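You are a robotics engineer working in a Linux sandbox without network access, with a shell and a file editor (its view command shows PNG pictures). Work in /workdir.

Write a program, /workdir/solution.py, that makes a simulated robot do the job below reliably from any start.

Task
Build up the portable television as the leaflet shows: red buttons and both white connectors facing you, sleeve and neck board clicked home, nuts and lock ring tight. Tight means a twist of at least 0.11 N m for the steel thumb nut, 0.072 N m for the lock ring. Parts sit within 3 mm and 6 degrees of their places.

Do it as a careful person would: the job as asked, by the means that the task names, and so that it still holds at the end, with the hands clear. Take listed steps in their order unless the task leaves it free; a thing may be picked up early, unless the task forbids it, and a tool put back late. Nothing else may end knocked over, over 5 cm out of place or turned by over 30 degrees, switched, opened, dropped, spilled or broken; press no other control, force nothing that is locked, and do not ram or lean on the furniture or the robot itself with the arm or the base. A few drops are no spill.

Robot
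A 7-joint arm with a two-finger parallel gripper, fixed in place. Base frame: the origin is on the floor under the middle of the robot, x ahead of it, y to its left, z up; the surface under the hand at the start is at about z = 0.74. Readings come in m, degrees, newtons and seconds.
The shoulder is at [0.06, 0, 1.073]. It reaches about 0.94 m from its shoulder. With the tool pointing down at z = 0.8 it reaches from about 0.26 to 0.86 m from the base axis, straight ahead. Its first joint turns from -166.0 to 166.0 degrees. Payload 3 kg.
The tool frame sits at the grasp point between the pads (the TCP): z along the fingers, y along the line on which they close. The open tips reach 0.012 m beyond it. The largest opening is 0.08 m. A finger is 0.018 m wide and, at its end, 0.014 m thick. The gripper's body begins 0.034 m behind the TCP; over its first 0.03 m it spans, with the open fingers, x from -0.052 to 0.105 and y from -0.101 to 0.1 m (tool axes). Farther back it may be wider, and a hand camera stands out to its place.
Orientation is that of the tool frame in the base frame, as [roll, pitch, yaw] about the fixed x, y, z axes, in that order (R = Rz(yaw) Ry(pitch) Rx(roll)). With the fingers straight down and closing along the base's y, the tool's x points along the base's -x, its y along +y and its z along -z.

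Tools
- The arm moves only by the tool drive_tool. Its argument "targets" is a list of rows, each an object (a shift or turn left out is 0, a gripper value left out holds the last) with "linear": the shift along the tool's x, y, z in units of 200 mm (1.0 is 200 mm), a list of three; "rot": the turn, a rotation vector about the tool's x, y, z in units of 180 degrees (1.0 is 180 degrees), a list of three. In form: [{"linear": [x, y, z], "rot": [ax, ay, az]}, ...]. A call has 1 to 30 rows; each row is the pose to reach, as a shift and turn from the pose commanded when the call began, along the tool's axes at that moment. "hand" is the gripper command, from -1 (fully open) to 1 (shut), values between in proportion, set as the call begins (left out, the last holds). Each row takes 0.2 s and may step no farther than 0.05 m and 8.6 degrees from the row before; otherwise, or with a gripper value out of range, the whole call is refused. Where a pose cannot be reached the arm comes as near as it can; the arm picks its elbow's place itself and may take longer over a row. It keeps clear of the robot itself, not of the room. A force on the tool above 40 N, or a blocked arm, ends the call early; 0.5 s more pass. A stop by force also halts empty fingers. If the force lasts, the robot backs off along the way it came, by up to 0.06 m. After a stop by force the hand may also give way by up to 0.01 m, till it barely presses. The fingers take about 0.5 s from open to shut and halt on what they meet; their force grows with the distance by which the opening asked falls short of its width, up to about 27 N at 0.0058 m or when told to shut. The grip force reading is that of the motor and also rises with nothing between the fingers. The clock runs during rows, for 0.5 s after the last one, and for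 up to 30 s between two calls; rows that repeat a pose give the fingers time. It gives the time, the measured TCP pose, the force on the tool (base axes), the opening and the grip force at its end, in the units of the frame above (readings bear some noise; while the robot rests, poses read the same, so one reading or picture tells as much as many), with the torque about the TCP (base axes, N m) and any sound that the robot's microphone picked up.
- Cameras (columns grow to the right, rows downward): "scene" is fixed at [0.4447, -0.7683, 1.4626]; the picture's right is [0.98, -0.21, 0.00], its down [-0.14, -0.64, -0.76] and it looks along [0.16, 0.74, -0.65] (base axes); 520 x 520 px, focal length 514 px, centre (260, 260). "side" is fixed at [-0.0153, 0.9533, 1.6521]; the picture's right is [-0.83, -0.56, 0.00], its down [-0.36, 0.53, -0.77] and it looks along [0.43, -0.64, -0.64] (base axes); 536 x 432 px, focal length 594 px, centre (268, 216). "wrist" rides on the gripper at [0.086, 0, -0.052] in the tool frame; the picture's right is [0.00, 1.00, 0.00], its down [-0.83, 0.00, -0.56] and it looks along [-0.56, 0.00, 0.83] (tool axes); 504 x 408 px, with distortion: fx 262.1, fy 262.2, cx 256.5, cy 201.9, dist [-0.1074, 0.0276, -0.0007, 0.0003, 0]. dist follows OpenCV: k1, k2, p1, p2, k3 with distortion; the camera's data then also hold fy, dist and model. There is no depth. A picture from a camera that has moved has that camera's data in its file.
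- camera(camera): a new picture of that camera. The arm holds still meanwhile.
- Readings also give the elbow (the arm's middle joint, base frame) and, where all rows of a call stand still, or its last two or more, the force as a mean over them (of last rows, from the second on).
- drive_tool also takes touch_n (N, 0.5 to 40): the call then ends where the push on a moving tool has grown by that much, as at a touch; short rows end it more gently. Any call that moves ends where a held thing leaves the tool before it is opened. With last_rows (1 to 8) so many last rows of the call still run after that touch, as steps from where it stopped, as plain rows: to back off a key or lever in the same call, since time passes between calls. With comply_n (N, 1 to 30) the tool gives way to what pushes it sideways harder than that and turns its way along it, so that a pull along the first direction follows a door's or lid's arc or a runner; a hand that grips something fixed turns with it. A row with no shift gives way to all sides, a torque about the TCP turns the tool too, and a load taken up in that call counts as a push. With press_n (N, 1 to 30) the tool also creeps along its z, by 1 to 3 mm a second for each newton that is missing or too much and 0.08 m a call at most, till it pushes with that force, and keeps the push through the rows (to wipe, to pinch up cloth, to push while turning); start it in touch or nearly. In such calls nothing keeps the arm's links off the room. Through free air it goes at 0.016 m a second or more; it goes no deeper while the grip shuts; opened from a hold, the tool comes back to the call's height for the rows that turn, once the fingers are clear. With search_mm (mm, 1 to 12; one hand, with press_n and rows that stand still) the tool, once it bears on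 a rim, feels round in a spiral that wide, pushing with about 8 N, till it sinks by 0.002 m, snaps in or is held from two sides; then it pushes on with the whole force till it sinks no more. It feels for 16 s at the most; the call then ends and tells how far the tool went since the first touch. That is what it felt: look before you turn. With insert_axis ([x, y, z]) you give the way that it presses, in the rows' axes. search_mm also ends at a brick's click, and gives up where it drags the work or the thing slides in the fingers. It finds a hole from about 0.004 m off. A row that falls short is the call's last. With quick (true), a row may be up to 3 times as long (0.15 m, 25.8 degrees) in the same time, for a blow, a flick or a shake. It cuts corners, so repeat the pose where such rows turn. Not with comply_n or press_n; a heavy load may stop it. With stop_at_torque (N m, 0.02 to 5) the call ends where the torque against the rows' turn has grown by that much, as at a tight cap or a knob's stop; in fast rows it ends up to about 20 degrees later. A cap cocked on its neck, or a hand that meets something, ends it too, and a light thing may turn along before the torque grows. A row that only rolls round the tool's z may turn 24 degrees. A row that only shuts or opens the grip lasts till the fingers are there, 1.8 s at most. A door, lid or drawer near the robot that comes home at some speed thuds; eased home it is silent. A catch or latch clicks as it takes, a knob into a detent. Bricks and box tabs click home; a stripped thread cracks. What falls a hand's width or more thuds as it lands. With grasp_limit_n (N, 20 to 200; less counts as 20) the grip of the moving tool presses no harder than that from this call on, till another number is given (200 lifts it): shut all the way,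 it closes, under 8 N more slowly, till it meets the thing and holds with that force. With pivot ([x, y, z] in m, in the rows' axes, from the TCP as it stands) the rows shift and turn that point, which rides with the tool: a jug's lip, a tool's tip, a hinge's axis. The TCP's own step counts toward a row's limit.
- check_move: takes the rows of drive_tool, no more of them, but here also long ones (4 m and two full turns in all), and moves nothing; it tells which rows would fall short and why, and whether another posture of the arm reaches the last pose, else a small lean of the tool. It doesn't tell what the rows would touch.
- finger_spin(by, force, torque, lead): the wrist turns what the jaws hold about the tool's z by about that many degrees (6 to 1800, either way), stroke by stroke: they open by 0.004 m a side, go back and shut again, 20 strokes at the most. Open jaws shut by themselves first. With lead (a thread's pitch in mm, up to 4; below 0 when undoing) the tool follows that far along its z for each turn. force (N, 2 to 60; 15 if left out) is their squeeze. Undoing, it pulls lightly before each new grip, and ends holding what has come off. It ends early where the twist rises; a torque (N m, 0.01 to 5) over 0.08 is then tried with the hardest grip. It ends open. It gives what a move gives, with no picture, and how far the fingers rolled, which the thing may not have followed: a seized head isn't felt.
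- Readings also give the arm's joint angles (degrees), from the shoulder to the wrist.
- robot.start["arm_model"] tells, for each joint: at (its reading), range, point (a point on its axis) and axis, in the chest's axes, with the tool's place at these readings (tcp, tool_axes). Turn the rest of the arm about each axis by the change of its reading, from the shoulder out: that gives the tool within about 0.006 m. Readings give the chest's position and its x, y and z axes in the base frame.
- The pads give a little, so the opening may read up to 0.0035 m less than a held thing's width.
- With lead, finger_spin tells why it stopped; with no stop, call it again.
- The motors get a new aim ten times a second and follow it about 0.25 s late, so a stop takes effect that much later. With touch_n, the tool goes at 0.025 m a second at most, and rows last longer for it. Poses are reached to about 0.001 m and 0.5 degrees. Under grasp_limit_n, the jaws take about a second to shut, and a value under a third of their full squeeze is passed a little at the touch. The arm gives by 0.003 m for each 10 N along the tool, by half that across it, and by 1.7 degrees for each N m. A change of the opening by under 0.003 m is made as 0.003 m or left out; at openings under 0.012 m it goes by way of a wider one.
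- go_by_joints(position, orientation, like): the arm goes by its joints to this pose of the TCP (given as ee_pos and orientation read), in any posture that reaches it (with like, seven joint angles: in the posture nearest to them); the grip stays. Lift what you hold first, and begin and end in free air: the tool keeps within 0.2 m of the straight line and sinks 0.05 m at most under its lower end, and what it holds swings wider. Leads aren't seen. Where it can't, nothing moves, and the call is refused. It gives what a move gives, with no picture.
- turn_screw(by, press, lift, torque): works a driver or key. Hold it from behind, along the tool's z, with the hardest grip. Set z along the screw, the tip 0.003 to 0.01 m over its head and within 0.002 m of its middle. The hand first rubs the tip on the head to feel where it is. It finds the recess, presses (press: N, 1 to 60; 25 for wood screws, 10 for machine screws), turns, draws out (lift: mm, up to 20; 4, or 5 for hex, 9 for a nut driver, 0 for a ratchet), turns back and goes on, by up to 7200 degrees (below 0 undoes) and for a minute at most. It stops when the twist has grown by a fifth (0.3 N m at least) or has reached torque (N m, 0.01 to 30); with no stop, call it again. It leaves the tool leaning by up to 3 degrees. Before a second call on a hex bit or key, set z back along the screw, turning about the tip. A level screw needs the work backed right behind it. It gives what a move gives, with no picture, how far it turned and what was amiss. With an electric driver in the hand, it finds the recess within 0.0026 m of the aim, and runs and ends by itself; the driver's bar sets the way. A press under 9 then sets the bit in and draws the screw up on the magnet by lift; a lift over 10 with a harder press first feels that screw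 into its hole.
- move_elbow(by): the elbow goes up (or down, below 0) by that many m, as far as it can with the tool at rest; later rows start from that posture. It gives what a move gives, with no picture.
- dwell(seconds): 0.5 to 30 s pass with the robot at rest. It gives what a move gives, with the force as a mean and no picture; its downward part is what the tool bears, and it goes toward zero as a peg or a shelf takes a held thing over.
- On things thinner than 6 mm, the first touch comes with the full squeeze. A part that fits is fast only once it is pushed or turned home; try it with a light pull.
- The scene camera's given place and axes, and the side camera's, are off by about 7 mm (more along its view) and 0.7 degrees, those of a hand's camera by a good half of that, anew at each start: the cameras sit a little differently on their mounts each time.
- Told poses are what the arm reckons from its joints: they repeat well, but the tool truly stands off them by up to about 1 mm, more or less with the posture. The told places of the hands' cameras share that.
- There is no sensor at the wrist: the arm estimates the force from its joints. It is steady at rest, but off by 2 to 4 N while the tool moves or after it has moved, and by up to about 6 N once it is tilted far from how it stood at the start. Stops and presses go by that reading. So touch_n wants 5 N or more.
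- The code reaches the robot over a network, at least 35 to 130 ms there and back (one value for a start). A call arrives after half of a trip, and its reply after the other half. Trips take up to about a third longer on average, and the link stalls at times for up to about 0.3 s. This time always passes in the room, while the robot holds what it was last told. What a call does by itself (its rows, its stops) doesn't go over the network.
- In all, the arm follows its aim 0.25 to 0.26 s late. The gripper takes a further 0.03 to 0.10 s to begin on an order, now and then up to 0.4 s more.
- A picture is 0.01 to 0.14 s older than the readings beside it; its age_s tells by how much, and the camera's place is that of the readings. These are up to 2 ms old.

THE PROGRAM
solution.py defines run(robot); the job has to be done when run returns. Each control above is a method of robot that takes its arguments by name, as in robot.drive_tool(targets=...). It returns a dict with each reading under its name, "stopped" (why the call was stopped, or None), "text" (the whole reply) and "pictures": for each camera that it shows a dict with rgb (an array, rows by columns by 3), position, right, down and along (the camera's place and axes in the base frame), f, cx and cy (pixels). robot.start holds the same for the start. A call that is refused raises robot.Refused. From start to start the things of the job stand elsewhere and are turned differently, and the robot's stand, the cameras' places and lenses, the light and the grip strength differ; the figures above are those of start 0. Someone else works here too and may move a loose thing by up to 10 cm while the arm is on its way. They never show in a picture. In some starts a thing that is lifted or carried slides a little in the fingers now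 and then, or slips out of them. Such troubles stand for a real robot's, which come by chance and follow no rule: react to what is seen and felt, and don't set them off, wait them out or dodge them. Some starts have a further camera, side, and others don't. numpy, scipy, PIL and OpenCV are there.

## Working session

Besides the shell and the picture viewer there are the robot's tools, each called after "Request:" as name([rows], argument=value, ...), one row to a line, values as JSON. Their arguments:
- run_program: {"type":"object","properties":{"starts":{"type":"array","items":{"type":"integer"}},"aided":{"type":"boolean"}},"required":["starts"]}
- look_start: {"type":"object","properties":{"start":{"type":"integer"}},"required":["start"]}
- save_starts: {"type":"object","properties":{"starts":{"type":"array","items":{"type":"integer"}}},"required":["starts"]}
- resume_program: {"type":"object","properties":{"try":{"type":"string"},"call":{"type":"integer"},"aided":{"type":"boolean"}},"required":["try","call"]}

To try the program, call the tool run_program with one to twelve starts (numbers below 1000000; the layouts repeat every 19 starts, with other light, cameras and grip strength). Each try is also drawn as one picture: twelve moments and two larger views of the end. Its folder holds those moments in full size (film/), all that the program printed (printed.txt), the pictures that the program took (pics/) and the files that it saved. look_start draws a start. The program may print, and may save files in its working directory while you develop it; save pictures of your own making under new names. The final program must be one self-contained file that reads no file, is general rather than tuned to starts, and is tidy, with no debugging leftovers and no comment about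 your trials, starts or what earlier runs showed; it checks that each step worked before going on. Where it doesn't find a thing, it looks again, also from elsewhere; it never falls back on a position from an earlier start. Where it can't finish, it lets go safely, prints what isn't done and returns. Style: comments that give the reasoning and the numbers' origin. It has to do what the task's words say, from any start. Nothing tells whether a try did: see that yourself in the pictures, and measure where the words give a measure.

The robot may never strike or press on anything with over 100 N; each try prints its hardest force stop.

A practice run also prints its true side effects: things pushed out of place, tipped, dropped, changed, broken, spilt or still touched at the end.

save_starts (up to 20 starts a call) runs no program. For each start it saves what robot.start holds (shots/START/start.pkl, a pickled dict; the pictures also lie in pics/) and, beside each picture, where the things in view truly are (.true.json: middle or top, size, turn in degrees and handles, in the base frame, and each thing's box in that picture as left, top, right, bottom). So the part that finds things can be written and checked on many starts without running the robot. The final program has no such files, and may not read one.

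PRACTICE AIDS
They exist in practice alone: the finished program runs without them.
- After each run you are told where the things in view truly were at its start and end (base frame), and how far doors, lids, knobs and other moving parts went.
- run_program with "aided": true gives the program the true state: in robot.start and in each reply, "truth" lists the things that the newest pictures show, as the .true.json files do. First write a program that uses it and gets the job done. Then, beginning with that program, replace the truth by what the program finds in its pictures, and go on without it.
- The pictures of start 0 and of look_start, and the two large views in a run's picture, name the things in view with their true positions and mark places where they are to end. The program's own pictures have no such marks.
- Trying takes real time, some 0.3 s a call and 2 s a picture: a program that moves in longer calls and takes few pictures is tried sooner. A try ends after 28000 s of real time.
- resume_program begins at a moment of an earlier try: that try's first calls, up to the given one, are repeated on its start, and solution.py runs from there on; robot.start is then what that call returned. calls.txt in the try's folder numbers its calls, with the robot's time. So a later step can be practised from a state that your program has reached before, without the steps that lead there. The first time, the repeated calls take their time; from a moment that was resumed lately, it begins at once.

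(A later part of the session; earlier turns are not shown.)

```bash
cd /workdir && cat src/3_vision.py src/4_parts.py
```

```text
# ---------------------------------------------------------------- seeing

def hand_shape(opening):
    """What the hand hides in its own pictures: the fingers, 1 mm larger all round, and the body."""
    half = opening / MM / 2
    return [Solid(-60, -33, (22, 100, 0))] + [
        Solid(z0, z1, (10.5, thick, 0), at=(0, side * (half + out)))
        for side in (-1, 1) for z0, z1, thick, out in ((-10, 13, 8.5, 7), (-21, -10, 11, 12), (-34, -21, 11, 18))]


class View:
    """A picture of the hand camera, with the gradients that edge finding needs."""

    def __init__(self, picture, tool, opening):
        self.rgb = cv2.GaussianBlur(np.asarray(picture["rgb"], np.float32), (0, 0), 0.6)
        u, _, v = np.linalg.svd(np.array([picture[k] for k in ("right", "down", "along")]).T)
        self.told = pose(picture["position"])
        self.told[:3, :3] = u @ v
        self.focal = np.array([picture["f"], picture.get("fy", picture["f"])])
        self.centre = np.array([picture["cx"], picture["cy"]])
        self.distortion = picture.get("dist", [0] * 5)
        self.hand = Thing("hand", hand_shape(opening), tool)
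        self.gx, self.gy = gradients(self.rgb)
        self.grain = 2 * np.median(norm(self.gx))       # gradients well above this are edges
        self.bearings = bearings(self.gx, self.gy, self.grain)

    def pixels(self, p):
        """Where points of the camera's frame lie in the picture; far outside if they are off its field."""
        k1, k2, p1, p2, k3 = self.distortion
        x, y = np.moveaxis(np.clip(p[..., :2] / np.maximum(p[..., 2:], 0.01), -1.6, 1.6), -1, 0)
        r2 = x * x + y * y
        g = 1 + r2 * (k1 + r2 * (k2 + r2 * k3)) + 2 * (p1 * y + p2 * x)
        return np.stack([x * g + p2 * r2, y * g + p1 * r2], -1) * self.focal + self.centre

    def shows(self, pixels):
        return ((pixels > 3) & (pixels < np.array(self.rgb.shape[1::-1]) - 4)).all(-1)


def gradients(rgb):
    return [cv2.Scharr(rgb, -1, dx, 1 - dx, scale=1 / 32) for dx in (1, 0)]


def bearings(gx, gy, grain):
    """For each pixel the doubled direction across its edge, of length 1 at clear edges and 0 in flat
    places. It does not depend on contrast or its sign, which mirrors and the light keep changing."""
    xx, yy, xy = (cv2.GaussianBlur(cv2.transform(a * b, np.ones((1, 3))), (0, 0), 1) for a, b in ((gx, gx), (gy, gy), (gx, gy)))
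    return np.stack([xx - yy, 2 * xy], -1) / (xx + yy + np.float32(grain) ** 2)[..., None]


def doubled(n):
    return np.stack([n[..., 0] ** 2 - n[..., 1] ** 2, 2 * n[..., 0] * n[..., 1]], -1)


def sample(image, pixels, how=cv2.INTER_LINEAR):
    return cv2.remap(image, pixels.astype(np.float32), None, how)


class Eye:
    """Finds things by laying their lines over the edges in the hand camera's pictures."""

    def __init__(self, things):
        self.things = things
        self.mount = None       # the camera's true pose in the tool frame
        self.told_mount = None
        self.shift = None       # by which all told camera places differ from the told tool poses
        self.white = np.ones(3)     # the colour that paper has in this light

    def settle(self, views):
        """Learn how told camera places and tool poses belong together. From then on a picture's tool pose
        is taken from its camera place, since that is read at the moment of the picture."""
        tools, told = np.array([v.hand.pose for v in views]), np.array([v.told for v in views])
        level = np.broadcast_to(np.eye(3)[:, :2], (len(views), 3, 2))
        x = np.linalg.lstsq(np.concatenate([tools[:, :3, :3], level], 2).reshape(-1, 5),
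                            (told - tools)[:, :3, 3].ravel(), rcond=None)[0]
        self.told_mount, self.shift = pose(x[:3]), np.r_[x[3:], 0]
        self.told_mount[:3, :3] = Rotation.from_matrix((inv(tools) @ told)[:, :3, :3]).mean().as_matrix()
        self.mount = self.told_mount
        for view in views:
            self.place(view)

    def place(self, view):
        view.hand.pose = moved(view.told, -self.shift) @ inv(self.told_mount)

    def camera(self, view):
        return view.hand.pose @ self.mount

    def seen(self, view, points, *also, skip=None):
        """Which base-frame points are in the picture, and hidden by no known thing."""
        camera = self.camera(view)
        clear = view.shows(view.pixels(apply(inv(camera), points)))
        for thing in {view.hand, *also, *self.things} - {skip}:
            if thing.pose is not None and clear.any():
                clear[clear] = ~thing.hides(points[clear], camera[:3, 3])
        return clear

    def lines(self, thing, view):
        """The thing's visible line points (in its own frame), their pixels, the unit normals in the
        picture, and the pixels per mm there."""
        camera = self.camera(view)
        edges = thing.edges(camera[:3, 3])
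        points, ways = edges[self.seen(view, apply(thing.pose, edges[:, 0]), thing)].swapaxes(0, 1)
        T = inv(camera) @ thing.pose
        pixels = view.pixels(apply(T, points))
        along = view.pixels(apply(T, points + ways * 0.1 * MM)) - pixels
        normals = along[:, ::-1] * [1, -1] / norm(along)[:, None]
        return points, pixels, normals, view.focal[0] * MM / apply(T, points)[:, 2]

    def match(self, thing, view, span):
        """For each visible line point the edge within `span` pixels across it: the points, their
        pixels and normals, the offsets of the edges, and how far each is to be trusted."""
        points, pixels, normals, _ = self.lines(thing, view)
        if not len(points):
            return points, pixels, normals, points[:, 0], points[:, 0]
        steps = np.arange(-span - 0.5, span + 0.6, 0.5)
        across = pixels[:, None] + steps[:, None] * normals[:, None]
        gx, gy = (sample(g, across, cv2.INTER_CUBIC) for g in (view.gx, view.gy))
        g = norm(gx * normals[:, None, :1] + gy * normals[:, None, 1:])
        clear = dot(sample(view.bearings, across), doubled(normals)[:, None])[:, 1:-1, 0].clip(0) ** 2
        left, mid, right = g[:, :-2], g[:, 1:-1], g[:, 2:]
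        clear *= (mid > left) & (mid >= right)
        best = np.arange(len(g)), np.argmax(clear * np.sqrt(mid) * np.exp(-2 * (steps[1:-1] / span) ** 2), 1)
        peak = (right - left)[best] / np.maximum((2 * mid - left - right)[best], 1e-6) / 4
        return points, pixels, normals, steps[1:-1][best[1]] + peak.clip(-0.3, 0.3), clear[best]

    def fit(self, thing, views, leeway, spans, mount=(0,) * 6, about=None, start=(0,) * 6):
        """Move the thing, and the camera on its mount, until lines and edges agree (Gauss-Newton with
        Cauchy weights). `leeway` and `mount` say how far each may be off along and about its own axes
        (mm, degrees), or those of `about`. Gives the share of its lines that lie on edges."""
        leeway = np.r_[leeway, mount].astype(float)
        free = np.flatnonzero(leeway)
        about = thing.pose if about is None else about
        last, x, hits = (inv(about) @ thing.pose, self.mount), np.r_[start, np.zeros(6)], np.zeros(0)

        def placed(x):
            return about @ twist(x[:6]) @ last[0], last[1] @ twist(x[6:])

        thing.pose, _ = placed(x)
        for span in spans:
            rows = []
            for view in views:
                points, pixels, normals, offsets, trust = self.match(thing, view, span)
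                slopes = [dot(view.pixels(apply(inv(view.hand.pose @ m) @ p, points)) - pixels, normals) * 100
                          for p, m in (placed(x + 0.01 * unit) for unit in np.eye(12)[free])]
                rows.append(np.column_stack([offsets, trust, *slopes]))
            rows = np.concatenate(rows)
            offsets, trust, J, step = rows[:, 0], rows[:, 1], rows[:, 2:], np.zeros(len(free))
            for _ in range(8):
                weights = trust / (1 + ((offsets - J @ step) / (0.3 * span)) ** 2)
                step = np.linalg.solve(J.T * weights @ J + np.diag(leeway[free] ** -2),
                                       J.T * weights @ offsets - x[free] / leeway[free] ** 2)
            x[free] += step
            thing.pose, self.mount = placed(x)
            hits = trust * np.exp(-(offsets - J @ step) ** 2)
        return hits.sum() / (len(hits) + 5)

    def track(self, thing, view, leeway, starts, about=None):
        """Fit the thing from where it was and from poses that are off that by `starts` (mm, degrees), since
        a fit from a few mm away may settle on the wrong rim. Keeps the best, with a small bonus for
        where it was, and gives how sure it is."""
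        last, fits = thing.pose, []
        for start in [(0,) * 6, *starts]:
            thing.pose = last
            sure = self.fit(thing, [view], leeway, (5, 3, 2, 1.5), about=about, start=start)
            fits.append((sure + 0.03 * (not fits), thing.pose))
        sure, thing.pose = max(fits, key=lambda fit: fit[0])
        return sure

    def aim(self, thing, view):
        """Turn a thing that is round but for its last solid, its mark. That has too few lines to be sought by
        them; but its top has the hue of the thing's own top, and what lies on both sides of it has not."""
        body, mark = Thing("body", thing.solids[:-1], thing.pose), thing.solids[-1]
        rim, turns = mark.rims["t"][0][:, 0] + UP * 0.3 * MM, np.arange(0, 360, 2)
        top = np.concatenate([rim.mean(0) + (rim - rim.mean(0)) * share for share in (0.45, 0.85)])
        points = apply(np.array([thing.pose @ pose(yaw=turn) for turn in turns]), top)

        def hue(points):
            rgb = np.log(sample(view.rgb, view.pixels(apply(inv(self.camera(view)), points))) + 8)
            return rgb - rgb.mean(-1, keepdims=True)

        own = np.median(hue(apply(thing.pose, body.solids[-1].rims["t"][0][None, :, 0] * (0.93, 0.93, 1)))[0], 0)
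        clear = self.seen(view, points.reshape(-1, 3), body, skip=thing).reshape(points.shape[:2])
        alike = (clear / (1 + (norm(hue(points) - own) / 0.1) ** 2)).mean(1)
        width = int(np.degrees(2 * mark.low[1] / norm(mark.frame[:2, 3])) / 2)
        beside = np.maximum(np.roll(alike, width), np.roll(alike, -width))
        thing.pose = thing.pose @ pose(yaw=turns[np.argmax(alike - beside)])

    def plan(self, views, frame, half, cell, skip):
        """The pictures' edges as they would lie in the xy plane of `frame`, in a grid of cells. Edges
        that truly lie in that plane add up over the pictures; the others smear out."""
        x, y = np.meshgrid(*(np.arange(-n, n + 1) * cell for n in half))
        grid = apply(frame, np.stack([x, y, 0 * x], -1)).astype(np.float32)
        coarse = cv2.resize(grid, None, fx=0.2, fy=0.2)
        total, weight = np.zeros(x.shape + (2,), np.float32), np.full(x.shape, 0.2, np.float32)
        for view in views:
            back = inv(self.camera(view)).astype(np.float32)
            sharp = np.minimum(view.focal[0] * cell / norm(apply(back, coarse)), 1)
            clear = self.seen(view, coarse.reshape(-1, 3), skip=skip).reshape(sharp.shape)
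            if clear.any():
                share = cv2.resize(np.float32(clear * sharp ** 2), x.shape[::-1])
                flat = sample(view.rgb, view.pixels(apply(back, grid)))
                total += share[..., None] * bearings(*gradients(flat), view.grain)
                weight += share
        return total / weight[..., None]

    def guesses(self, thing, views, frame, half, cell, turns):
        """Poses within `half` (m) of `frame` at which the thing's top rims lie on edges, best first."""
        rims = [(s.z1, rim) for s in thing.solids if s.lines for rim in s.rims["t"]]
        half, margin = (np.ones(2) * half / cell).astype(int), int(thing.reach / cell) + 1
        scores = np.zeros((len(turns), 2 * half[1] + 1, 2 * half[0] + 1), np.float32)
        for z in {z for z, _ in rims}:
            edges = self.plan(views, frame @ pose(UP * z), half + margin, cell, thing)
            marks = np.concatenate([rim for height, rim in rims if height == z])
            for score, turn in zip(scores, turns):
                points, ways = apply(pose(yaw=turn), marks).swapaxes(0, 1)
                pattern = np.zeros((2 * margin + 1, 2 * margin + 1, 2), np.float32)
                np.add.at(pattern, tuple(np.rint(points[:, 1::-1] / cell + margin).astype(int).T), -doubled(ways))
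                score += cv2.matchTemplate(edges, pattern, cv2.TM_CCORR)
        best = scores.max(0)
        rows, columns = np.nonzero(best == cv2.dilate(best, np.ones((margin, margin))))
        order = np.argsort(-best[rows, columns])
        for r, c in zip(rows[order], columns[order]):
            yield frame @ pose(((c - half[0]) * cell, (r - half[1]) * cell, 0), turns[scores[:, r, c].argmax()])

    def vacant(self, thing, at):
        """Whether the thing could lie at this pose without running into another, or a small one inside another.
        It is lifted a little for that, since its foot would only graze the underside of a board."""
        return all(other.distance(apply(raised(at, 3 * MM), thing.skin), 0.01).min() > -1.5 * MM
                   and (thing.reach > 0.05 or other.reach > 0.05 or norm((at - other.pose)[:3, 3]) > 0.02)
                   for other in self.things if other is not thing and other.pose is not None)

    def find(self, thing, views, frame, half, turns=None, tries=5):
        """Put the thing where it is best seen within `half` (m) of `frame`. Gives how sure that is."""
        turns = turns or range(0, thing.period or 1, 10 if thing.reach < 0.05 else 5)
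        guesses = self.guesses(thing, views, frame, half, max(1.5 * MM, thing.reach / 25), turns)
        best, thing.pose = (0, None), None
        for guess in itertools.islice((g for g in guesses if self.vacant(thing, g)), tries):
            thing.pose = guess
            sure = self.fit(thing, views, (3, 3, 0, 0, 0, 10 * bool(thing.period)), (4, 3, 2))
            best = max(best, (sure * self.likeness(thing, views), thing.pose), key=lambda b: b[0])
        sure, thing.pose = best
        return sure

    def colour(self, thing, points, views):
        """The shares of red, green and blue at points on the thing, as they would be in white light."""
        points, found = apply(thing.pose, points), []
        for view in views:
            pixels = view.pixels(apply(inv(self.camera(view)), points))
            found += list(sample(view.rgb, pixels[None])[0][self.seen(view, points, thing)] / self.white + 0.1)
        return np.median([rgb / rgb.sum() for rgb in found], 0) if found else np.ones(3)

    def likeness(self, thing, views):
        """From 0 to 1, how well the shares of red and blue on the thing's top suit it. Light and camera
        make a colour paler or deeper, and mirrored surroundings shift the shares by a few hundredths."""
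        if not thing.tint:
            return 1
        radius, z = thing.tint[0]
        top = np.array([radius * heading(a) + UP * (z + 0.3) for a in range(0, 360, 20)]) * MM
        paler_or_deeper = np.linspace(0.4, 1.5, 12)[:, None] * (np.array(thing.tint[1]) - 1 / 3)
        return 1 / (1 + (norm(self.colour(thing, top, views)[::2] - 1 / 3 - paler_or_deeper).min() / 0.05) ** 4)
# ---------------------------------------------------------------- the things of the job
# Sizes are in mm, as measured in close pictures. The set's frame has its origin under the neck, x away
# from the side with the buttons and y away from the speaker. Each part is given as it sits in the set.

STUDS = [(-50, -145.2), (50, -145.2)]
STUD_TIP, POST_TOP, PLUG_TOP = 20.4, 24.7, 232.1
RACK = pose((0.09, 0.04, 0.008))        # the button board's foot, on the peg board
PAPER = np.array([(s / 2 - 1, y, s * 0.866) for s in range(10, 280, 10) for y in range(-200, 201, 20)]) * MM   # on the leaflet
PEG_LEVEL = 0.02                        # at which the rings lie on their pegs


def television():
    bezel = dict(size=(100, 147.3, 10.5), at=(-7.4, -37.5))
    solids = [Solid(0, 5, lines="", **bezel), Solid(4, 21, hole=(97, 144.3, 7.5), lines="f", **bezel),
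              Solid(5, 54, (66, 84, 21), lines=""), Solid(54, 110, (65, 82, 21), top=29, lines=""),
              Solid(110, 150, 26, top=11, lines=""), Solid(150.3, 222.6, 11, lines="bs"), Solid(222.6, PLUG_TOP, 8)]
    for i, k in itertools.product(PAIR, PAIR):      # the tube's brass lugs on their pillars
        solids += [Solid(38.6, 40.1, (15.6, 8.2, 0), at=(68 * i, 85.1 * k), yaw=45 * i * k, lines="t"),
                   Solid(5, 38.6, 5.8, at=(76 * i, 93 * k), lines="s")]
    solids += [Solid(105, 121.5, (6.9, 4.9, 0), at=32 * heading(a), yaw=a, lines="f") for a in (0, 120, 240)]
    for at in STUDS:
        solids += [Solid(5, 11.9, 7.9, at=at), Solid(11.9, STUD_TIP, 2.1, at=at, lines="fs")]
    solids += [Solid(5, POST_TOP, (4.6, 3.9, 0), at=(-92.1, 30.2 * k), lines="ts") for k in PAIR]
    return Thing("television", solids)


def peg_board():
    solids = [Solid(0, 8, (110, 100, 0), lines="t")]
    for at in itertools.product((-70, 10), (-70, 0, 70)):
        solids += [Solid(8, 20, 18, at=at, lines=""), Solid(20, 25, 13, at=at, lines="t")]
    return Thing("peg board", solids + [Solid(8, 28, (4.3, 4.5, 0), at=(90, 40 + 30 * k), lines="") for k in PAIR])


def leaflet():
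    """The card with its prop, from the middle of its foot. It slopes by 60 degrees, and is found by
    the lines that part its pictures: three rows, and short pieces of the columns."""
    marks = [(s, 0, (0.5, 211, 0)) for s in (7, 101, 190)] + [(55, y, (10, 0.5, 0)) for y in (-211, -41, 121.5, 211)]
    marks += [(145, y * k, (10, 0.5, 0)) for y in (41, 121.5, 211) for k in PAIR]
    lines = [Solid(s * 0.866, s * 0.866 + 0.1, size, at=(s / 2 - 1, y), lines="t") for s, y, size in marks]
    return Thing("leaflet", [Solid(0, 285, (165, 216, 0), top=(1, 216, 0), at=(165, 0), lines="")] + lines)


def tray():
    return Thing("tray", [Solid(0, 29.5, (74, 59, 6), hole=(72, 57, 4), lines="t")])


def wall():
    return Thing("wall", [Solid(0, 900, (100, 900, 0), at=(100, 0), lines="")])


class Thread:
    """`pitch` in mm. `turn`: the degrees still to go until just short of tight, from the thread's length.
    `grip`: the TCP's height over the foot while turning (mm), at which the fingertips keep off what lies under it.
    `torque`: the twist to end with, well over what the task asks, since the arm only estimates it."""

    def __init__(self, pitch, turn, grip, torque):
        self.pitch, self.turn, self.grip, self.torque = pitch * MM, turn, grip * MM, torque


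class Part(Thing):
    """A loose part; lengths in mm.
    seat:  where its foot ends in the set.
    low:   how far down the hand brings its foot; from there it drops, or is pushed or screwed home.
           On the neck the hand's body would meet the plug if it went lower.
    grip:  the TCP's height over its foot, and the opening read there.
    entry: the height at which it meets its guide.
    turns: the hand's headings at which it can be gripped; slack: how far off its middle.
    body:  "round" or "square" if only its last solid, a connector or lug, tells its heading.
    pinch: where the fingers take its connector, lug or tabs once it is seated: the TCP's place in the set, the
           hand's heading and lean (8 mm or more off the neck), and the width between the fingers."""

    def __init__(self, name, solids, seat, low, grip, entry=PLUG_TOP, turns=range(0, 360, 15), slack=4,
                 period=360, body=None, tint=None, thread=None, snaps=False, pinch=None):
        super().__init__(name, solids, period=period, tint=tint)
        self.seat, self.entry, self.low = pose(np.array(seat) * MM), entry * MM, low * MM
        self.grip, self.width = np.array(grip) * MM
        self.turns, self.slack = [turn % 360 for turn in turns], slack * MM
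        self.body, self.thread, self.snaps, self.pinch = body, thread, snaps, pinch
        self.placed = None      # once it is on its guide for good: the tool's pose then, in the set's frame
        self.fitted = False


def loose_parts():
    """In the leaflet's order."""
    switches = [s for y in (-17, 0, 17) for s in (Solid(19.5, 26, (1.6, 3.9, 0), at=(-2.4, y), lines="ts"),
                                                  Solid(21, 24.5, (2, 1.7, 0), at=(-6, y), lines=""))]
    holes = [Solid(2, 2.01, 3.1, at=(x, 0), lines="t") for x, _ in STUDS]
    tabs = [Solid(0, 2.8, (5, 4, 0), at=(25 * k, 0), lines="t") for k in PAIR]
    tints = {"brown": (0.44, 0.26), "blue": (0.25, 0.435), "white": (0.33, 0.34)}
    return [
        Part("button board", [Solid(0, 40, (0.6, 30.1, 0))] + switches,
             (-92.1, 0, 4), 14, (40, 59.5), POST_TOP, turns=(0, 180)),
        Part("speaker", [Solid(0, 2, (59, 25, 0), lines="t"), Solid(2, 15, (32, 22, 22), top=13, lines=""),
                         Solid(15, 27.7, 16.1, lines="ts")] + holes,
             (0, STUDS[0][1], 11.9), 11.9, (27, 33.3), STUD_TIP, period=180, tint=((8, 27.7), (0.395, 0.255))),
        *(Part("thumb nut", [Solid(0, 16.2, 9, hole=2.5, lines="t")],
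               (*at, 13.7), 18, (17, 17), STUD_TIP, period=0, tint=((6, 16), (0.32, 0.34)),
               thread=Thread(0.8, 2120, 21.5, 0.16)) for at in STUDS),
        Part("degaussing loop", [Solid(2, 5, (77, 94.2, 35.6), hole=(68.2, 85.3, 26.8), lines="t")],
             (0, 0, 40), 40, (13.5, 7), period=180),
        Part("yoke", [Solid(0, 6, 36, lines="f"), Solid(6, 32.5, 34, top=21, lines=""), Solid(32.5, 40.5, 24.1),
                      Solid(40.5, 52.3, 15.4, hole=11.6, lines="ts"),
                      Solid(25, 34.3, (5.4, 12.9, 0), at=(-29.8, 0), lines="ts")],
             (0, 0, 121.6), 143.5, (58, 30.4), turns=range(0, 360, 45), body="round", pinch=((-35, 0, 159), 180, 10, 25.8)),
        Part("clamp", [Solid(0, 10.2, 18.1, hole=15.8, lines="t"), Solid(1, 9, (4.1, 3.9, 0), at=(0, -22.1), lines="t")],
             (0, 0, 162), 184, (17.5, 34.8), turns=(45, 90, 135, 225, 270, 315), body="round",
             pinch=((0, -33.3, 172), 90, -30, 7.5)),
        Part("sleeve", [Solid(0, 3.5, 18.8, lines="bs"), Solid(3.5, 29.5, 13.5, hole=11.6, lines="ts")],
             (0, 0, 174), 174, (30, 27.5), period=0, tint=((16, 3.5), (0.305, 0.355)), snaps=True),
        *(Part(colour + " ring", [Solid(0, 3, 21.1, hole=14.8, lines="t")] + tabs, (0, 0, 177.5 + 3 * k),
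               max(192.5, 180.5 + 3 * k), (9.5, 41), turns=(0, 180), period=180, tint=((18, 3), tints[colour]),
               pinch=((-32.5, 0, 189.5), 0, -3, 8) if k == 5 else None)     # one pinch takes the tabs of all six
          for k, colour in enumerate(colour for colour in tints for _ in PAIR)),
        Part("lock ring", [Solid(0, 10.7, 20.2, hole=14.9)],
             (0, 0, 195.4), 198, (15.5, 39.1), period=0, tint=((17.5, 10.7), (0.46, 0.27)),
             thread=Thread(1.5, 960, 15.5, 0.15)),
        Part("neck board", [Solid(0, 12.4, 12, lines=""), Solid(12.4, 14, (25.9, 25.9, 0), lines="t"),
                            Solid(14, 22.8, (3.5, 11, 0), at=(-20.6, 0))],
             (0, 0, 222), 222, (15, 50.8), turns=(0, 90, 180, 270), slack=15, body="square",
             tint=((12, 14), (0.2, 0.33)), snaps=True)]
```

```bash
cd /workdir && cat src/dev.py rv.py tmp/a4.py an.py; ls runs/056_start399999 | head -50
```

```text
# ---------------------------------------------------------------- development only
import pickle, time, traceback, os
np.set_printoptions(precision=1, suppress=True, linewidth=200)
NAMES={'oval speaker':'speaker','deflection yoke':'yoke','magnet sleeve':'sleeve','yoke clamp':'clamp','steel thumb nut':'thumb nut','purity ring':'brown ring','four-pole ring':'blue ring','six-pole ring':'white ring'}
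LOG=open('log.txt','w')
class Spy:
    def __init__(s,robot): s.r=robot; s.start=robot.start; s.Refused=robot.Refused; s.n=0; s.t=0; s.pics=0; s.truth=[]
    def __getattr__(s,name):
        def call(**k):
            r=getattr(s.r,name)(**k); s.n+=1; s.t=r.get('time',s.t)
            if name=='drive_tool' and len(k['targets'])==1 and -0.02<k['targets'][0]['linear'][2]<-0.005: RISE[0]=r['ee_pos'][2]-s.z
            if 'ee_pos' in r: s.z=r['ee_pos'][2]
            if name=='camera': s.pics+=1; s.truth=r.get('truth') or []
            odd=[l[:150].replace('the force on the tool changed by as much as was asked','touch').split('; the commanded')[0].split('(the read')[0] for l in r['text'].split('\n') if l.startswith(('heard','stopped')) or 'left the tool' in l or 'short' in l]
            if odd and name!='camera': say('     *',name,odd,np.array(r['ee_pos'])*1000,np.array(r['wrist_force']))
            if CONFIG.get('peek') and name=='drive_tool' and 'changed by as much' in r['text'] and JOB[0].arm.load:
                s.truth=s.r.camera(camera='wrist').get('truth') or []; a=JOB[0].arm; a.read(r)
                say('       peek foot',untwist(inv(JOB[0].set.pose)@a.load.pose)[:3],true_of(JOB[0],a.load,axes=a.pose))
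            return r
        return call
JOB=[None]
SPY=None; RISE=[0]
def say(*a): print('[%d p%d %.0fs]'%(SPY.n,SPY.pics,SPY.t),*a,file=LOG,flush=True)
def true_of(job,part,frame=None,axes=None):
    L=[t for t in SPY.truth if NAMES.get(t['name'],t['name'])==part.name]
    if not L or part.pose is None: return ''
    t=min(L,key=lambda t:norm(np.array([*t['centre'][:2],t['foot_top_z'][0]])-part.pose[:3,3]))
    P=pose((*t['centre'][:2],t['foot_top_z'][0]),t['yaw'])@pose((-0.004*('clamp' in t['name']),0.0037*('button' in t['name']),0),90)
    d=untwist(inv(frame if frame is not None else part.pose)@P)
    if axes is not None: d[:3]=axes[:3,:3].T@part.pose[:3,:3]@d[:3]
    return 'true %s yaw %.0f tilt %s'%(d[:3],wrap(d[5],part.period) if part.period else 0,[v for k,v in t.items() if 'tilt' in k or 'lean' in k][0])
def run(robot):
    global SPY
    SPY=Spy(robot); job=JOB[0]=Job(SPY); views=[]
    look0=job.look
    def look():
        views[:]=[look0()]; return views[0]
    job.look=look
    fit0,find0=job.eye.fit,job.eye.find; deep=[0]
    def find(thing,V,*a,**k):
        deep[0]+=1; last=thing.pose
        try: s=find0(thing,V,*a,**k)
        finally: deep[0]-=1
        say('  find',thing.name,len(V),'%.2f'%s,None if thing.pose is None else untwist(thing.pose if last is None else inv(last)@thing.pose)[[0,1,2,5]],true_of(job,thing) if len(V)<3 else ''); return s
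    def fit(thing,V,*a,**k):
        last=thing.pose; s=fit0(thing,V,*a,**k)
        if not deep[0]:
            about=k.get('about'); about=last if about is None else about
            say('  fit',thing.name,len(V),'%.2f'%s,untwist(inv(about)@thing.pose@inv(last)@about),true_of(job,thing,last) if isinstance(thing,Part) else '')
        return s
    track0=job.eye.track
    def track(thing,V,lee,shifts,about=None):
        deep[0]+=1; last=thing.pose
        try: s=track0(thing,V,lee,shifts,about)
        finally: deep[0]-=1
        about=last if about is None else about
        say('  track',thing.name,'%.2f'%s,untwist(inv(about)@thing.pose@inv(last)@about),true_of(job,thing,axes=None if about is last else about)); return s
    job.eye.find,job.eye.fit,job.eye.track=find,fit,track
    aim0=job.eye.aim
    def aim(thing,v):
        last=thing.pose; aim0(thing,v); say('  aim',thing.name,'%.0f'%yaw_of(inv(last)@thing.pose))
    job.eye.aim=aim
    def wrap_method(name):
        f=getattr(job,name)
        def g(*a,**k):
            if name in ('mount','mount_loop','put_down','let_go','survey','square_up'): say(' >',name.replace('_loop',''),*[x.name for x in a if isinstance(x,Thing)])
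            try:
                p0=job.arm.pose; r=f(*a,**k)
                if name=='press_rod': say('  < rod',a[0],'%.1f'%(r/MM))
                if name=='start_thread': say('  < thread',r,job.arm.force,'rise %.1f'%(RISE[0]/MM))
                return r
            except Trouble as e:
                say(' !!',name,e); raise
            finally:
                if name in('grip','lower','click'): say('  <',name,'w %.1f'%(job.arm.opening/MM),'F',job.arm.force,'yaw %.0f tilt %.0f'%(hand_yaw(job.arm.pose),tilt_of(job.arm.pose@tool_pose((0,0,0),0))),'' if not job.arm.load else 'foot %s'%untwist(inv(job.set.pose)@job.arm.load.pose)[:3])
                if name in('mount','mount_loop','survey'): save()
        setattr(job,name,g)
    def save():
        S=dict(things=[(t.pose,getattr(t,'placed',None)) for t in job.things],eye=(job.eye.mount,job.eye.told_mount,job.eye.shift),edge=job.arm.edge,aim=job.arm.aim)
        pickle.dump(S,open('state_%d.pkl'%SPY.n,'wb'))
    for name in 'survey mount mount_loop grip put_down lower click let_go press_rod start_thread square_up'.split():
        if hasattr(job,name): wrap_method(name)
    if CONFIG.get('state'):
        survey0=job.survey
        def restore(turn=0):
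            job.survey=survey0
            S=pickle.load(open(CONFIG['state'],'rb'))
            for t,(P,f) in zip(job.things,S['things']): t.pose,t.fitted,t.placed=P,bool(np.any(f)),(f if isinstance(f,np.ndarray) else np.eye(4) if f else None)
            job.eye.mount,job.eye.told_mount,job.eye.shift=S['eye']; job.arm.edge,job.arm.aim=S['edge'],S['aim']
        job.survey=restore
    for name in ('mount','mount_loop'):
        setattr(job,name,lambda part,f=getattr(job,name): f(part) if job.parts.index(part) in CONFIG.get('only',range(99)) else None)
    if CONFIG.get('skew'):
        rel0=job.release; K=itertools.cycle(CONFIG['skew'])
        def release(*a):
            p=job.arm.load
            if p and p.placed is not None and p.period and p.entry>0.2 and not p.snaps: job.arm.roll(job.arm.aim@pose(yaw=next(K)))
            rel0(*a)
        job.release=release
        f0=job.arm.fingers
        def fingers(w,**k):
            f0(w,**k)
            if k.get('grasp_limit_n')==20: say('   pinch w %.1f'%(job.arm.opening/MM),job.arm.force,job.arm.q)
        job.arm.fingers=fingers
    if CONFIG.get('exp'): exec(open(CONFIG['exp']).read(),globals())
    try: (globals().get('main') or (lambda j: j.build()))(job)
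    except Exception: traceback.print_exc(file=LOG); LOG.flush(); print(traceback.format_exc()[-120:])
    final(job); print('end %.0f s, %d pictures'%(SPY.t,SPY.pics))
def final(job):
    if not SPY.truth or CONFIG.get('exp'): return
    L={}
    for v in range(2):
        job.arm.travel(job.set.pose@tool_pose((0,-0.04,0.36),(-90,90)[v])); job.look()
        for t in SPY.truth: L[t['name'],tuple(t['centre'])]=t
    SPY.truth=list(L.values())
    for p in job.parts:
        if p.placed is not None:
            p.pose=job.set.pose@p.seat; say('END',p.name,true_of(job,p))
"""look at a run's pictures offline"""
exec(open('/workdir/lib3.py').read()); exec(open('/workdir/src/5_job.py').read())
import pickle,glob,re
class R:
    Refused=KeyError
    start={'orientation':[180,0,180],'ee_pos':[0.4,0,1.1],'joint angles':[0]*7,'opening':0.08,'wrist_force':[0,0,0],'torque':[0,0,0]}
def state(run,call=0):
    fs=sorted(glob.glob(f'/workdir/runs/{run}/state_*.pkl'),key=lambda f:int(re.findall(r'\d+',f)[-1])); f=[fs[0]]+[f for f in fs if int(re.findall(r'\d+',f)[-1])<=call]
    S=pickle.load(open(f[-1],'rb')); j=Job(R())
    for t,(P,fit) in zip(j.things,S['things']): t.pose=P
    j.eye.mount,j.eye.told_mount,j.eye.shift=S['eye']; j.arm.edge=S['edge']; return j
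def pic(run,k,j,w=0.05):
    fs=[f for f in sorted(glob.glob(f'/workdir/runs/{run}/pics/*wrist.png'),key=lambda f:int(f.split('/')[-1].split('_')[0])) if not f.split('/')[-1].startswith('000')]; f=fs[k-1]
    c=json.load(open(f[:-4]+'.json')); c['rgb']=cv2.imread(f)[...,::-1].copy(); v=View(c,np.eye(4),w); j.eye.place(v); return v
def files(run): return [f for f in sorted(glob.glob(f'/workdir/runs/{run}/pics/*wrist.png'),key=lambda f:int(f.split('/')[-1].split('_')[0])) if not f.split('/')[-1].startswith('000')]
def replay(run):
    """survey of a clean run, from its pictures alone"""
    cache=f'/workdir/runs/{run}/state_0.pkl'
    if not os.path.exists(cache):
        j=Job(R()); M=pickle.load(open('/workdir/runs/045_start1905/'+sorted(os.path.basename(f) for f in glob.glob('/workdir/runs/045_start1905/state_4?.pkl'))[0],'rb'))['eye'][1]
        V=[]
        for f in files(run)[:14]:
            c=json.load(open(f[:-4]+'.json')); c['rgb']=cv2.imread(f)[...,::-1].copy(); v=View(c,np.eye(4),0.08); v.hand.pose=v.told@inv(M); V.append(v)
        j.look_round=lambda t: V[:10]; j.look_round_neck=lambda: V[10:]; j.survey()
        pickle.dump(dict(things=[(t.pose,None) for t in j.things],eye=(j.eye.mount,j.eye.told_mount,j.eye.shift),edge=j.arm.edge,aim=None),open(cache,'wb'))
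    return state(run)
import os
exec(open('/workdir/rv.py').read())
for run in sorted(os.path.basename(r) for r in glob.glob('/workdir/runs/05[13]_*')):
    L=open(f'/workdir/runs/{run}/log.txt').read().split('\n')
    def p_of(pat,last=True):
        l=[x for x in L if pat in x]
        return l and (int(l[-1].split()[0][1:]),int(l[-1].split()[1][1:]))
    a=p_of('> square_up white'); c=p_of('fit lock ring'); b=p_of('track lock ring')
    if not a or not c: continue
    j=state(run,c[0]); out=[]
    for stage,(call,k) in enumerate((a,b,c)):
        for q in j.parts[:14]: q.pose=j.set.pose@q.seat
        j.parts[14].pose=j.set.pose@j.parts[14].seat if stage==2 else None
        v=pic(run,k,j,0.047 if stage!=1 else 0.039); r=j.parts[13]; seat=r.pose; res=[]
        for t in (-12,-6,0,6,12):
            r.pose=seat; s=j.eye.fit(r,[v],(.5,.5,.3,0,0,8),(3,2,1.5),start=(0,0,0,0,0,t)); res.append((s,yaw_of(inv(seat)@r.pose)))
        out.append('%5.1f (%.2f)'%max(res)[::-1])
    calls=[l.split() for l in open(f'/workdir/runs/{run}/calls.txt') if l[0].isdigit()]
    sp=['%.0f'%(float(calls[i][1])-float(calls[i-1][1])) for i in range(b[0],c[0]) if calls[i][3]=='finger_spin']
    print(run,*out,sp,[x for x in L if 'finger_spin' in x][-1].split("']")[-1])
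"""anomalies of a run, compactly"""
import sys,re,glob
import numpy as np
def nums(s): return [float(x) for x in re.findall(r'-?\d+\.?\d*',s)]
for d in sorted(glob.glob(f'/workdir/runs/{sys.argv[1]}*')):
    print('==',d.split('/')[-1]); cur=''; out=[]; catches=0; low={}; stage=''
    for l in open(d+'/log.txt'):
        l=re.sub(r' +',' ',l.rstrip()).replace('[ ','[').replace(' ]',']').replace('-0. ','0 ').replace('0. ','0 ').replace('0.]','0]').replace('drive_tool ','').replace("stopped in row ","r")
        head,_,b=l.partition('] '); head=head[1:].rsplit(' ',1)[0]
        say=lambda x: print(' ',head,cur[:6],x[:135])
        if b.startswith('> mount'): cur=b[8:]; catches=0; stage='pick'
        elif b.startswith('> put_down'): pass
        elif b.startswith('!!') and 'mount' in b or b.startswith('!! surv') or b.startswith('!! put'): say(b)
        elif b.startswith('*'):
            if 'touch' in b and 'limit' not in b: catches+=1
            elif 'snap' in b or 'rose to the torque' in b: pass
            else: say(b)
        elif b.startswith('< lower'):
            if catches>2: say('catches %d %s'%(catches,b))
        elif b.startswith('< grip'): catches=0
        elif b.startswith(('track','fit','END')):
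            m=re.match(r'(track|fit|END) ([a-z ]+?) (?:(\d+) )?(?:(\d\.\d\d) \[(.*?)\])? ?(?:true \[(.*?)\] yaw (\S+) tilt (\S+))?$',b)
            if not m: continue
            kind,name,n,s,x,t,yaw,tilt=m.groups(); x=np.array(nums(x or '0 0 0 0 0 0')); t=np.array(nums(t or '0 0 0'))
            if name in('television','peg board','leaflet','tray'):
                if name=='television' and n=='4' and np.abs(x).max()>0.7: say(b)
                continue
            bad=np.abs(t).max()>(2.2 if 'loop' not in name or kind=='END' else 4) or abs(float(yaw or 0))>3 or float(tilt or 0)>2.5
            if kind!='END': bad|=float(s)<0.3 or (kind=='fit' and np.abs(x).max()>2.5)
            if bad: say(b)
        elif not l.startswith('['): print(l[:150])
calls.txt
film
film.png
log.txt
pics
printed.txt
solution.py
state_187.pkl
state_290.pkl
state_359.pkl
state_388.pkl
state_400.pkl
state_43.pkl
state_446.pkl
state_475.pkl
state_501.pkl
state_520.pkl
state_540.pkl
state_560.pkl
state_580.pkl
state_600.pkl
state_62.pkl
state_628.pkl
state_696.pkl
state_728.pkl
state_82.pkl
```

```bash
cd /workdir && grep -n "" runs/056_start399999/log.txt | sed -n '/mount sleeve/,$p' | cut -c1-190 | sed 's/  */ /g' | tail -75; sed -i "s/05\[13\]_\*/056_*/" tmp/a4.py; python3 tmp/a4.py
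```

```text
140:[520 p59 853s] fit television 1 0.43 [0.2 0.1 0. 0. 0. 0. ] 
141:[520 p59 853s] fit brown ring 1 0.48 [ 0.3 -0.2 0.4 -0.2 -0.4 -1. ] 
142:[520 p59 853s] > mount brown ring
143:[525 p60 860s] track brown ring 0.56 [0.8 0.1 0. 0. 0. 0.7] 
144:[525 p60 860s] track brown ring 0.56 [0. 0. 0. 0. 0. 0.] 
145:[528 p60 865s] < grip w 40.7 F [0. 0.3 2.1] yaw 1 tilt 0 foot [ 10.1 -328.9 20. ]
146:[534 p61 871s] fit television 1 0.42 [ 0. -0.2 0. 0. 0. -0. ] 
147:[534 p61 871s] track brown ring 0.51 [ 0.4 -0.2 -0.5 -0. 0. 0.4] 
148:[536 p61 878s] < lower w 40.7 F [0.3 0.2 1. ] yaw 0 tilt 0 foot [ 0.2 -0.1 192.5]
149:[540 p62 881s] fit television 1 0.41 [ 0.1 0.1 0. 0. 0. -0.1] 
150:[540 p62 881s] fit brown ring 1 0.48 [ 0.3 -0. 0.2 -0.2 -0. -0.4] 
151:[540 p62 881s] > mount blue ring
152:[545 p63 886s] track blue ring 0.70 [ 0.4 0.2 0. 0. 0. -0.2] 
153:[545 p63 886s] track blue ring 0.70 [ 0. 0. 0. 0. 0. -0.] 
154:[548 p63 891s] < grip w 40.7 F [-0.1 -0.3 0.7] yaw 0 tilt 0 foot [ -69.9 -398.7 20. ]
155:[554 p64 897s] fit television 1 0.43 [ 0.1 0.2 0. 0. 0. -0. ] 
156:[554 p64 897s] track blue ring 0.52 [ 0.4 0.1 -0.3 0. -0. 0.3] 
157:[556 p64 903s] < lower w 40.7 F [0.3 0.2 0.6] yaw 0 tilt 0 foot [ 0.3 0.1 192.9]
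158:[560 p65 907s] fit television 1 0.43 [-0.1 -0. 0. 0. 0. -0.1] 
159:[560 p65 907s] fit blue ring 1 0.49 [ 0.2 -0.3 0.1 -0.3 0.1 0.3] 
160:[560 p65 907s] > mount blue ring
161:[565 p66 912s] track blue ring 0.72 [0.1 0.2 0. 0. 0. 0.1] 
162:[565 p66 912s] track blue ring 0.72 [-0. 0. 0. 0. 0. -0.] 
163:[568 p66 917s] < grip w 40.7 F [ 0.9 -0.3 1.1] yaw 0 tilt 0 foot [ 9.9 -258.9 20. ]
164:[574 p67 923s] fit television 1 0.42 [ 0.2 0.2 0. 0. 0. -0. ] 
165:[574 p67 923s] track blue ring 0.49 [-0.1 0. -0.8 -0. 0. -0.2] 
166:[576 p67 930s] < lower w 40.7 F [0.8 0.3 2.7] yaw 0 tilt 0 foot [ 0.3 -0.1 192.3]
167:[580 p68 933s] fit television 1 0.43 [ 0.3 0.1 0. 0. 0. -0. ] 
168:[580 p68 933s] fit blue ring 1 0.51 [ 0.5 -0.2 -0.1 0.2 0.3 0.5] 
169:[580 p68 933s] > mount white ring
170:[585 p69 939s] track white ring 0.76 [ 0.2 -0.2 0. 0. 0. -0.1] 
171:[585 p69 939s] track white ring 0.76 [0. 0. 0. 0. 0. 0.] 
172:[588 p69 943s] < grip w 40.7 F [ 0.5 -0.5 0.1] yaw 0 tilt 0 foot [ 10. -399.1 20. ]
173:[594 p70 950s] fit television 1 0.43 [ 0.4 -0.1 0. 0. 0. 0. ] 
174:[594 p70 950s] track white ring 0.41 [ 0. -0.1 -0.4 -0. 0. -0.6] 
175:[596 p70 956s] < lower w 39.5 F [ 0.8 -0.5 0.6] yaw -0 tilt 0 foot [ 0.4 0.1 192.7]
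176:[600 p71 960s] fit television 1 0.43 [ 0.1 -0. 0. 0. 0. -0. ] 
177:[600 p71 960s] fit white ring 1 0.50 [ 0.3 -0.3 0.1 -0.2 0.4 1. ] 
178:[600 p71 960s] > mount white ring
179:[605 p72 966s] track white ring 0.75 [ 0.6 -0. 0. 0. 0. -0. ] 
180:[605 p72 966s] track white ring 0.75 [ 0. -0. 0. 0. 0. 0.] 
181:[608 p72 970s] < grip w 40.7 F [ 1.4 -0.4 0.5] yaw -0 tilt 0 foot [ -69.7 -329. 20. ]
182:[614 p73 976s] fit television 1 0.43 [ 0.2 -0. 0. 0. 0. 0. ] 
183:[614 p73 976s] track white ring 0.56 [ 0.7 -0.3 -0.5 0. -0. 0. ] 
184:[616 p73 982s] < lower w 40.7 F [-0.1 0.3 1.4] yaw -0 tilt 0 foot [ 0. -0.2 195.4]
185:[620 p74 986s] fit television 1 0.44 [ 0.1 -0. 0. 0. 0. 0. ] 
186:[620 p74 986s] fit white ring 1 0.58 [-0. -0.2 -0.2 0.1 -0.1 0.2] 
187:[620 p74 986s] > square_up white ring
188:[628 p74 999s] > mount lock ring
189:[633 p75 1009s] track lock ring 0.65 [0.4 0. 0. 0. 0. 0. ] 
190:[636 p75 1013s] < grip w 38.9 F [0.6 1. 0.9] yaw 0 tilt 10 foot [ 138.7 -314.3 0. ]
191:[638 p75 1015s] > put_down lock ring
192:[648 p76 1032s] track lock ring 0.69 [-2. -0.2 0. 0. 0. 0. ] 
193:[651 p76 1036s] < grip w 38.0 F [ 1. -0.2 2. ] yaw 0 tilt 0 foot [-223.8 -320. 0. ]
194:[657 p77 1043s] fit television 1 0.48 [ 2. -1.3 0. 0. 0. 0.1] 
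195:[657 p77 1043s] track lock ring 0.46 [ 0.1 -0.1 -1.2 -0. -0. -0. ] 
196:[659 p77 1049s] * drive_tool ['stopped in row 19: touch'] [626.3 -81.6 954.4] [ 2.6 -1.1 1. ]
197:[662 p77 1053s] < thread True [ 4.2 -2.1 2. ] rise 0.0
198:[662 p77 1053s] < lower w 38.0 F [ 4.2 -2.1 2. ] yaw 20 tilt 0 foot [ 0.6 -0.5 199.5]
199:[693 p77 1117s] * finger_spin ['stopped: the twist at the wrist rose to the torque asked for'] [625.2 -81.3 950.3] [ 0.3 -0.7 -0.2]
200:[696 p78 1119s] fit television 1 0.49 [ 0.4 -0.4 0. 0. 0. 0.3] 
201:[696 p78 1119s] fit lock ring 1 0.57 [ 0.1 0.2 -0.7 -0.2 -0. 0. ] 
202:[696 p78 1119s] > mount neck board
203:[701 p79 1125s] track neck board 0.67 [0.3 0.1 0. 0. 0. 0.1] 
204:[701 p79 1125s] track neck board 0.67 [0. 0. 0. 0. 0. 0.] 
205:[704 p79 1130s] < grip w 50.6 F [-0.3 -0.3 1.4] yaw 48 tilt 0 foot [165.6 79.3 0. ]
206:[711 p80 1137s] fit television 1 0.45 [ 0.6 -0.4 0. 0. 0. 0.1] 
207:[711 p80 1137s] track neck board 0.69 [-0.3 -0. -0.4 -0. 0. -0.1] 
208:[713 p80 1140s] * drive_tool ['stopped in row 6: touch'] [625.2 -81.2 982.6] [ 0.4 -1. -0.7]
209:[716 p80 1143s] * drive_tool ['stopped in row 3: touch'] [625. -81.5 984.5] [ 0. 0. -0.6]
210:[719 p80 1147s] < lower w 50.6 F [-0.4 -0.8 3.1] yaw -0 tilt 0 foot [ 0.7 -0.4 223.6]
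211:[724 p80 1151s] * drive_tool ['heard: snap'] [625.4 -81.4 977. ] [-5.8 0.3 20.3]
212:[724 p80 1151s] < click w 50.6 F [-5.8 0.3 20.3] yaw -0 tilt 0 foot [ 0.5 -0.3 222.5]
213:[728 p81 1155s] fit television 1 0.44 [ 0.3 -0.5 0. 0. 0. 0.1] 
214:[728 p81 1155s] fit neck board 1 0.72 [ 0.3 -0.4 0.3 0.5 0.2 -0.3] 
056_start399990   0.0 (0.64)  -0.5 (0.54)  -2.2 (0.31) ['7', '14']  [625.3 -80.2 951.2] [-1.   0.9  0.9]
056_start399991   0.5 (0.61)   1.0 (0.52)  -1.7 (0.33) ['7', '14']  [624.3 119.3 950.8] [0.7 1.8 1.2]
056_start399992   0.2 (0.60)   0.1 (0.51)  -1.0 (0.29) ['7', '14']  [625.4  21.3 950.9] [ 0.8  0.8 -0.3]
056_start399994   0.0 (0.63)  -0.6 (0.52)  -3.7 (0.27) ['7', '14']  [625.1 -80.8 951.2] [-0.4 -1.1  1. ]
056_start399995   0.3 (0.58)  -0.0 (0.55)  -0.6 (0.33) ['7', '14']  [625.2  19.6 952.1] [ 0.7 -0.7 -0.2]
056_start399996   0.4 (0.63)   0.0 (0.46)  -6.2 (0.29) ['7', '13']  [625.6  19.6 951.7] [ 0.  -0.3  0.3]
056_start399997   0.1 (0.63)  -0.6 (0.52)  -1.0 (0.24) ['7', '14']  [624.7 -80.1 951. ] [-0.9  1.3  0.7]
056_start399999   0.2 (0.58)  -8.4 (0.21)  -9.7 (0.32) ['7', '15']  [625.2 -81.3 950.3] [ 0.3 -0.7 -0.2]
056_start400000   0.2 (0.61)  -0.3 (0.51)  -1.0 (0.30) ['7', '13']  [624.9  18.1 951.3] [-0.6 -2.9 -0.3]
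056_start400003   0.4 (0.65)   0.5 (0.49)  -2.5 (0.36) ['7', '14']  [625.2 -80.3 950.8] [ 0.2  0.7 -0.3]
056_start400004   0.2 (0.64)   1.0 (0.55)  -0.9 (0.36) ['7', '13']  [626.6  19.3 951.2] [-2.6  0.3  0.2]
056_start400006   0.3 (0.61)   0.4 (0.54)  -0.3 (0.29) ['7', '13']  [625.2  19.5 950.2] [ 0.2  0.4 -0.9]
```

```bash
cd /workdir && cat tmp/a1.py; sed -n '618,662p' runs/056_start399999/calls.txt | cut -c1-260; head -3 runs/056_start399999/calls.txt; cat runs/056_start399999/printed.txt | head -30
```

```text
exec(open('/workdir/rv.py').read())
rows=[]
for run,call,ks in (('053_start299991',657,(77,79,80,83,84)),('053_start300001',592,(61,63,64,66,67))):
    j=state(run,call); ims=[]
    for k in ks:
        v=pic(run,k,j,0.047); ims.append(overlay(j.eye,[],v,apply(j.set.pose,np.array([0,0,0.19])),0.05,size=330,gain=1.2))
    rows.append(np.hstack(ims))
cv2.imwrite('/workdir/tmp/o.png',np.vstack(rows))
618 984.7 s drive_tool
619 985.8 s dwell
620 986.0 s camera
621 987.1 s drive_tool
622 988.3 s go_by_joints
623 990.9 s drive_tool
624 993.2 s drive_tool
625 994.6 s drive_tool
626 997.1 s drive_tool
627 998.2 s drive_tool
628 999.2 s drive_tool
629 1003.7 s drive_tool
630 1004.9 s drive_tool
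631 1007.5 s go_by_joints
632 1008.6 s dwell
633 1008.8 s camera
634 1010.0 s drive_tool
635 1011.6 s drive_tool
636 1013.2 s drive_tool
637 1014.2 s drive_tool
638 1015.0 s drive_tool
639 1019.6 s go_by_joints
640 1020.7 s drive_tool
641 1021.5 s drive_tool
642 1023.8 s drive_tool
643 1024.6 s drive_tool
644 1025.6 s drive_tool
645 1026.8 s drive_tool
646 1030.8 s go_by_joints
647 1032.0 s dwell
648 1032.1 s camera
649 1033.2 s drive_tool
650 1034.8 s drive_tool
651 1036.4 s drive_tool
652 1037.4 s drive_tool
653 1038.2 s drive_tool
654 1041.2 s go_by_joints
655 1042.0 s drive_tool
656 1043.2 s dwell
657 1043.3 s camera
658 1044.4 s drive_tool
659 1049.2 s drive_tool
660 1051.0 s drive_tool
661 1051.9 s drive_tool
662 1052.7 s drive_tool
1 1.7 s go_by_joints
2 2.9 s dwell
3 3.0 s camera
clamp: it slipped from the fingers
end 1155 s, 81 pictures
```

```bash
cd /workdir && python3 an.py 056_start399999; grep -n "fit television" runs/056_start399999/log.txt | cut -c1-120 | sed 's/  */ /g'
```

```text
== 056_start399999
  334 p32 degaus fit television 4 0.46 [0 -0.8 0 0 0 0.1]
  400 p36 clamp * go_by_joints ['stopped: the held thing left the tool'] [400.3 -159.8 797.5] [1.9 -0.3 -0.9]
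  400 p36 clamp !! put_down it slipped from the fingers
  400 p36 clamp !! mount it slipped from the fingers
2:[30 p10 38s] fit television 10 0.40 [ 1. -2.1 0. 0. 0. 0. ] 
6:[43 p14 56s] fit television 14 0.44 [-0. -0.1 0. 0. 0. -0. ] 
26:[56 p16 105s] fit television 1 0.42 [ 0.4 -0. 0. 0. 0. -0.1] 
29:[62 p17 112s] fit television 1 0.40 [ 0.5 0.2 0. 0. 0. -0. ] 
35:[76 p19 136s] fit television 1 0.35 [-0.6 -0.1 0. 0. 0. 0.6] 
38:[82 p20 143s] fit television 1 0.29 [-0.6 0.4 0. 0. 0. 0.3] 
43:[96 p22 161s] fit television 1 0.31 [ 0. -0.8 0. 0. 0. -0.6] 
49:[187 p23 306s] fit television 1 0.45 [-0.5 -1.3 0. 0. 0. 0.1] 
54:[202 p25 325s] fit television 1 0.51 [-0.4 0.2 0. 0. 0. -0.1] 
60:[290 p26 458s] fit television 1 0.48 [-0. -0.6 0. 0. 0. -0.1] 
70:[334 p32 520s] fit television 4 0.46 [ 0. -0.8 0. 0. 0. 0.1] 
80:[372 p34 595s] fit television 1 0.46 [ 0.1 -0.1 0. 0. 0. -0.1] 
83:[379 p35 610s] fit television 1 0.48 [-0.1 -0.2 0. 0. 0. -0.1] 
97:[433 p46 696s] fit television 10 0.44 [1.1 3.1 0. 0. 0. 0. ] 
98:[433 p46 696s] fit television 10 0.44 [ 0.1 0. 0. 0. 0. -0.1] 
99:[446 p50 713s] fit television 14 0.46 [-0.1 -0.1 0. 0. 0. 0. ] 
115:[460 p52 766s] fit television 1 0.36 [ 0.1 0.5 0. 0. 0. -0. ] 
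118:[466 p53 777s] fit television 1 0.41 [-0.2 0.4 0. 0. 0. 0. ] 
124:[488 p55 806s] fit television 1 0.46 [-0. 0.3 0. 0. 0. 0.1] 
131:[501 p56 825s] fit television 1 0.47 [-0.3 0.3 0. 0. 0. 0.2] 
137:[514 p58 844s] fit television 1 0.41 [ 0. 0.3 0. 0. 0. -0.1] 
140:[520 p59 853s] fit television 1 0.43 [0.2 0.1 0. 0. 0. 0. ] 
146:[534 p61 871s] fit television 1 0.42 [ 0. -0.2 0. 0. 0. -0. ] 
149:[540 p62 881s] fit television 1 0.41 [ 0.1 0.1 0. 0. 0. -0.1] 
155:[554 p64 897s] fit television 1 0.43 [ 0.1 0.2 0. 0. 0. -0. ] 
158:[560 p65 907s] fit television 1 0.43 [-0.1 -0. 0. 0. 0. -0.1] 
164:[574 p67 923s] fit television 1 0.42 [ 0.2 0.2 0. 0. 0. -0. ] 
167:[580 p68 933s] fit television 1 0.43 [ 0.3 0.1 0. 0. 0. -0. ] 
173:[594 p70 950s] fit television 1 0.43 [ 0.4 -0.1 0. 0. 0. 0. ] 
176:[600 p71 960s] fit television 1 0.43 [ 0.1 -0. 0. 0. 0. -0. ] 
182:[614 p73 976s] fit television 1 0.43 [ 0.2 -0. 0. 0. 0. 0. ] 
185:[620 p74 986s] fit television 1 0.44 [ 0.1 -0. 0. 0. 0. 0. ] 
194:[657 p77 1043s] fit television 1 0.48 [ 2. -1.3 0. 0. 0. 0.1] 
200:[696 p78 1119s] fit television 1 0.49 [ 0.4 -0.4 0. 0. 0. 0.3] 
206:[711 p80 1137s] fit television 1 0.45 [ 0.6 -0.4 0. 0. 0. 0.1] 
213:[728 p81 1155s] fit television 1 0.44 [ 0.3 -0.5 0. 0. 0. 0.1] 
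```

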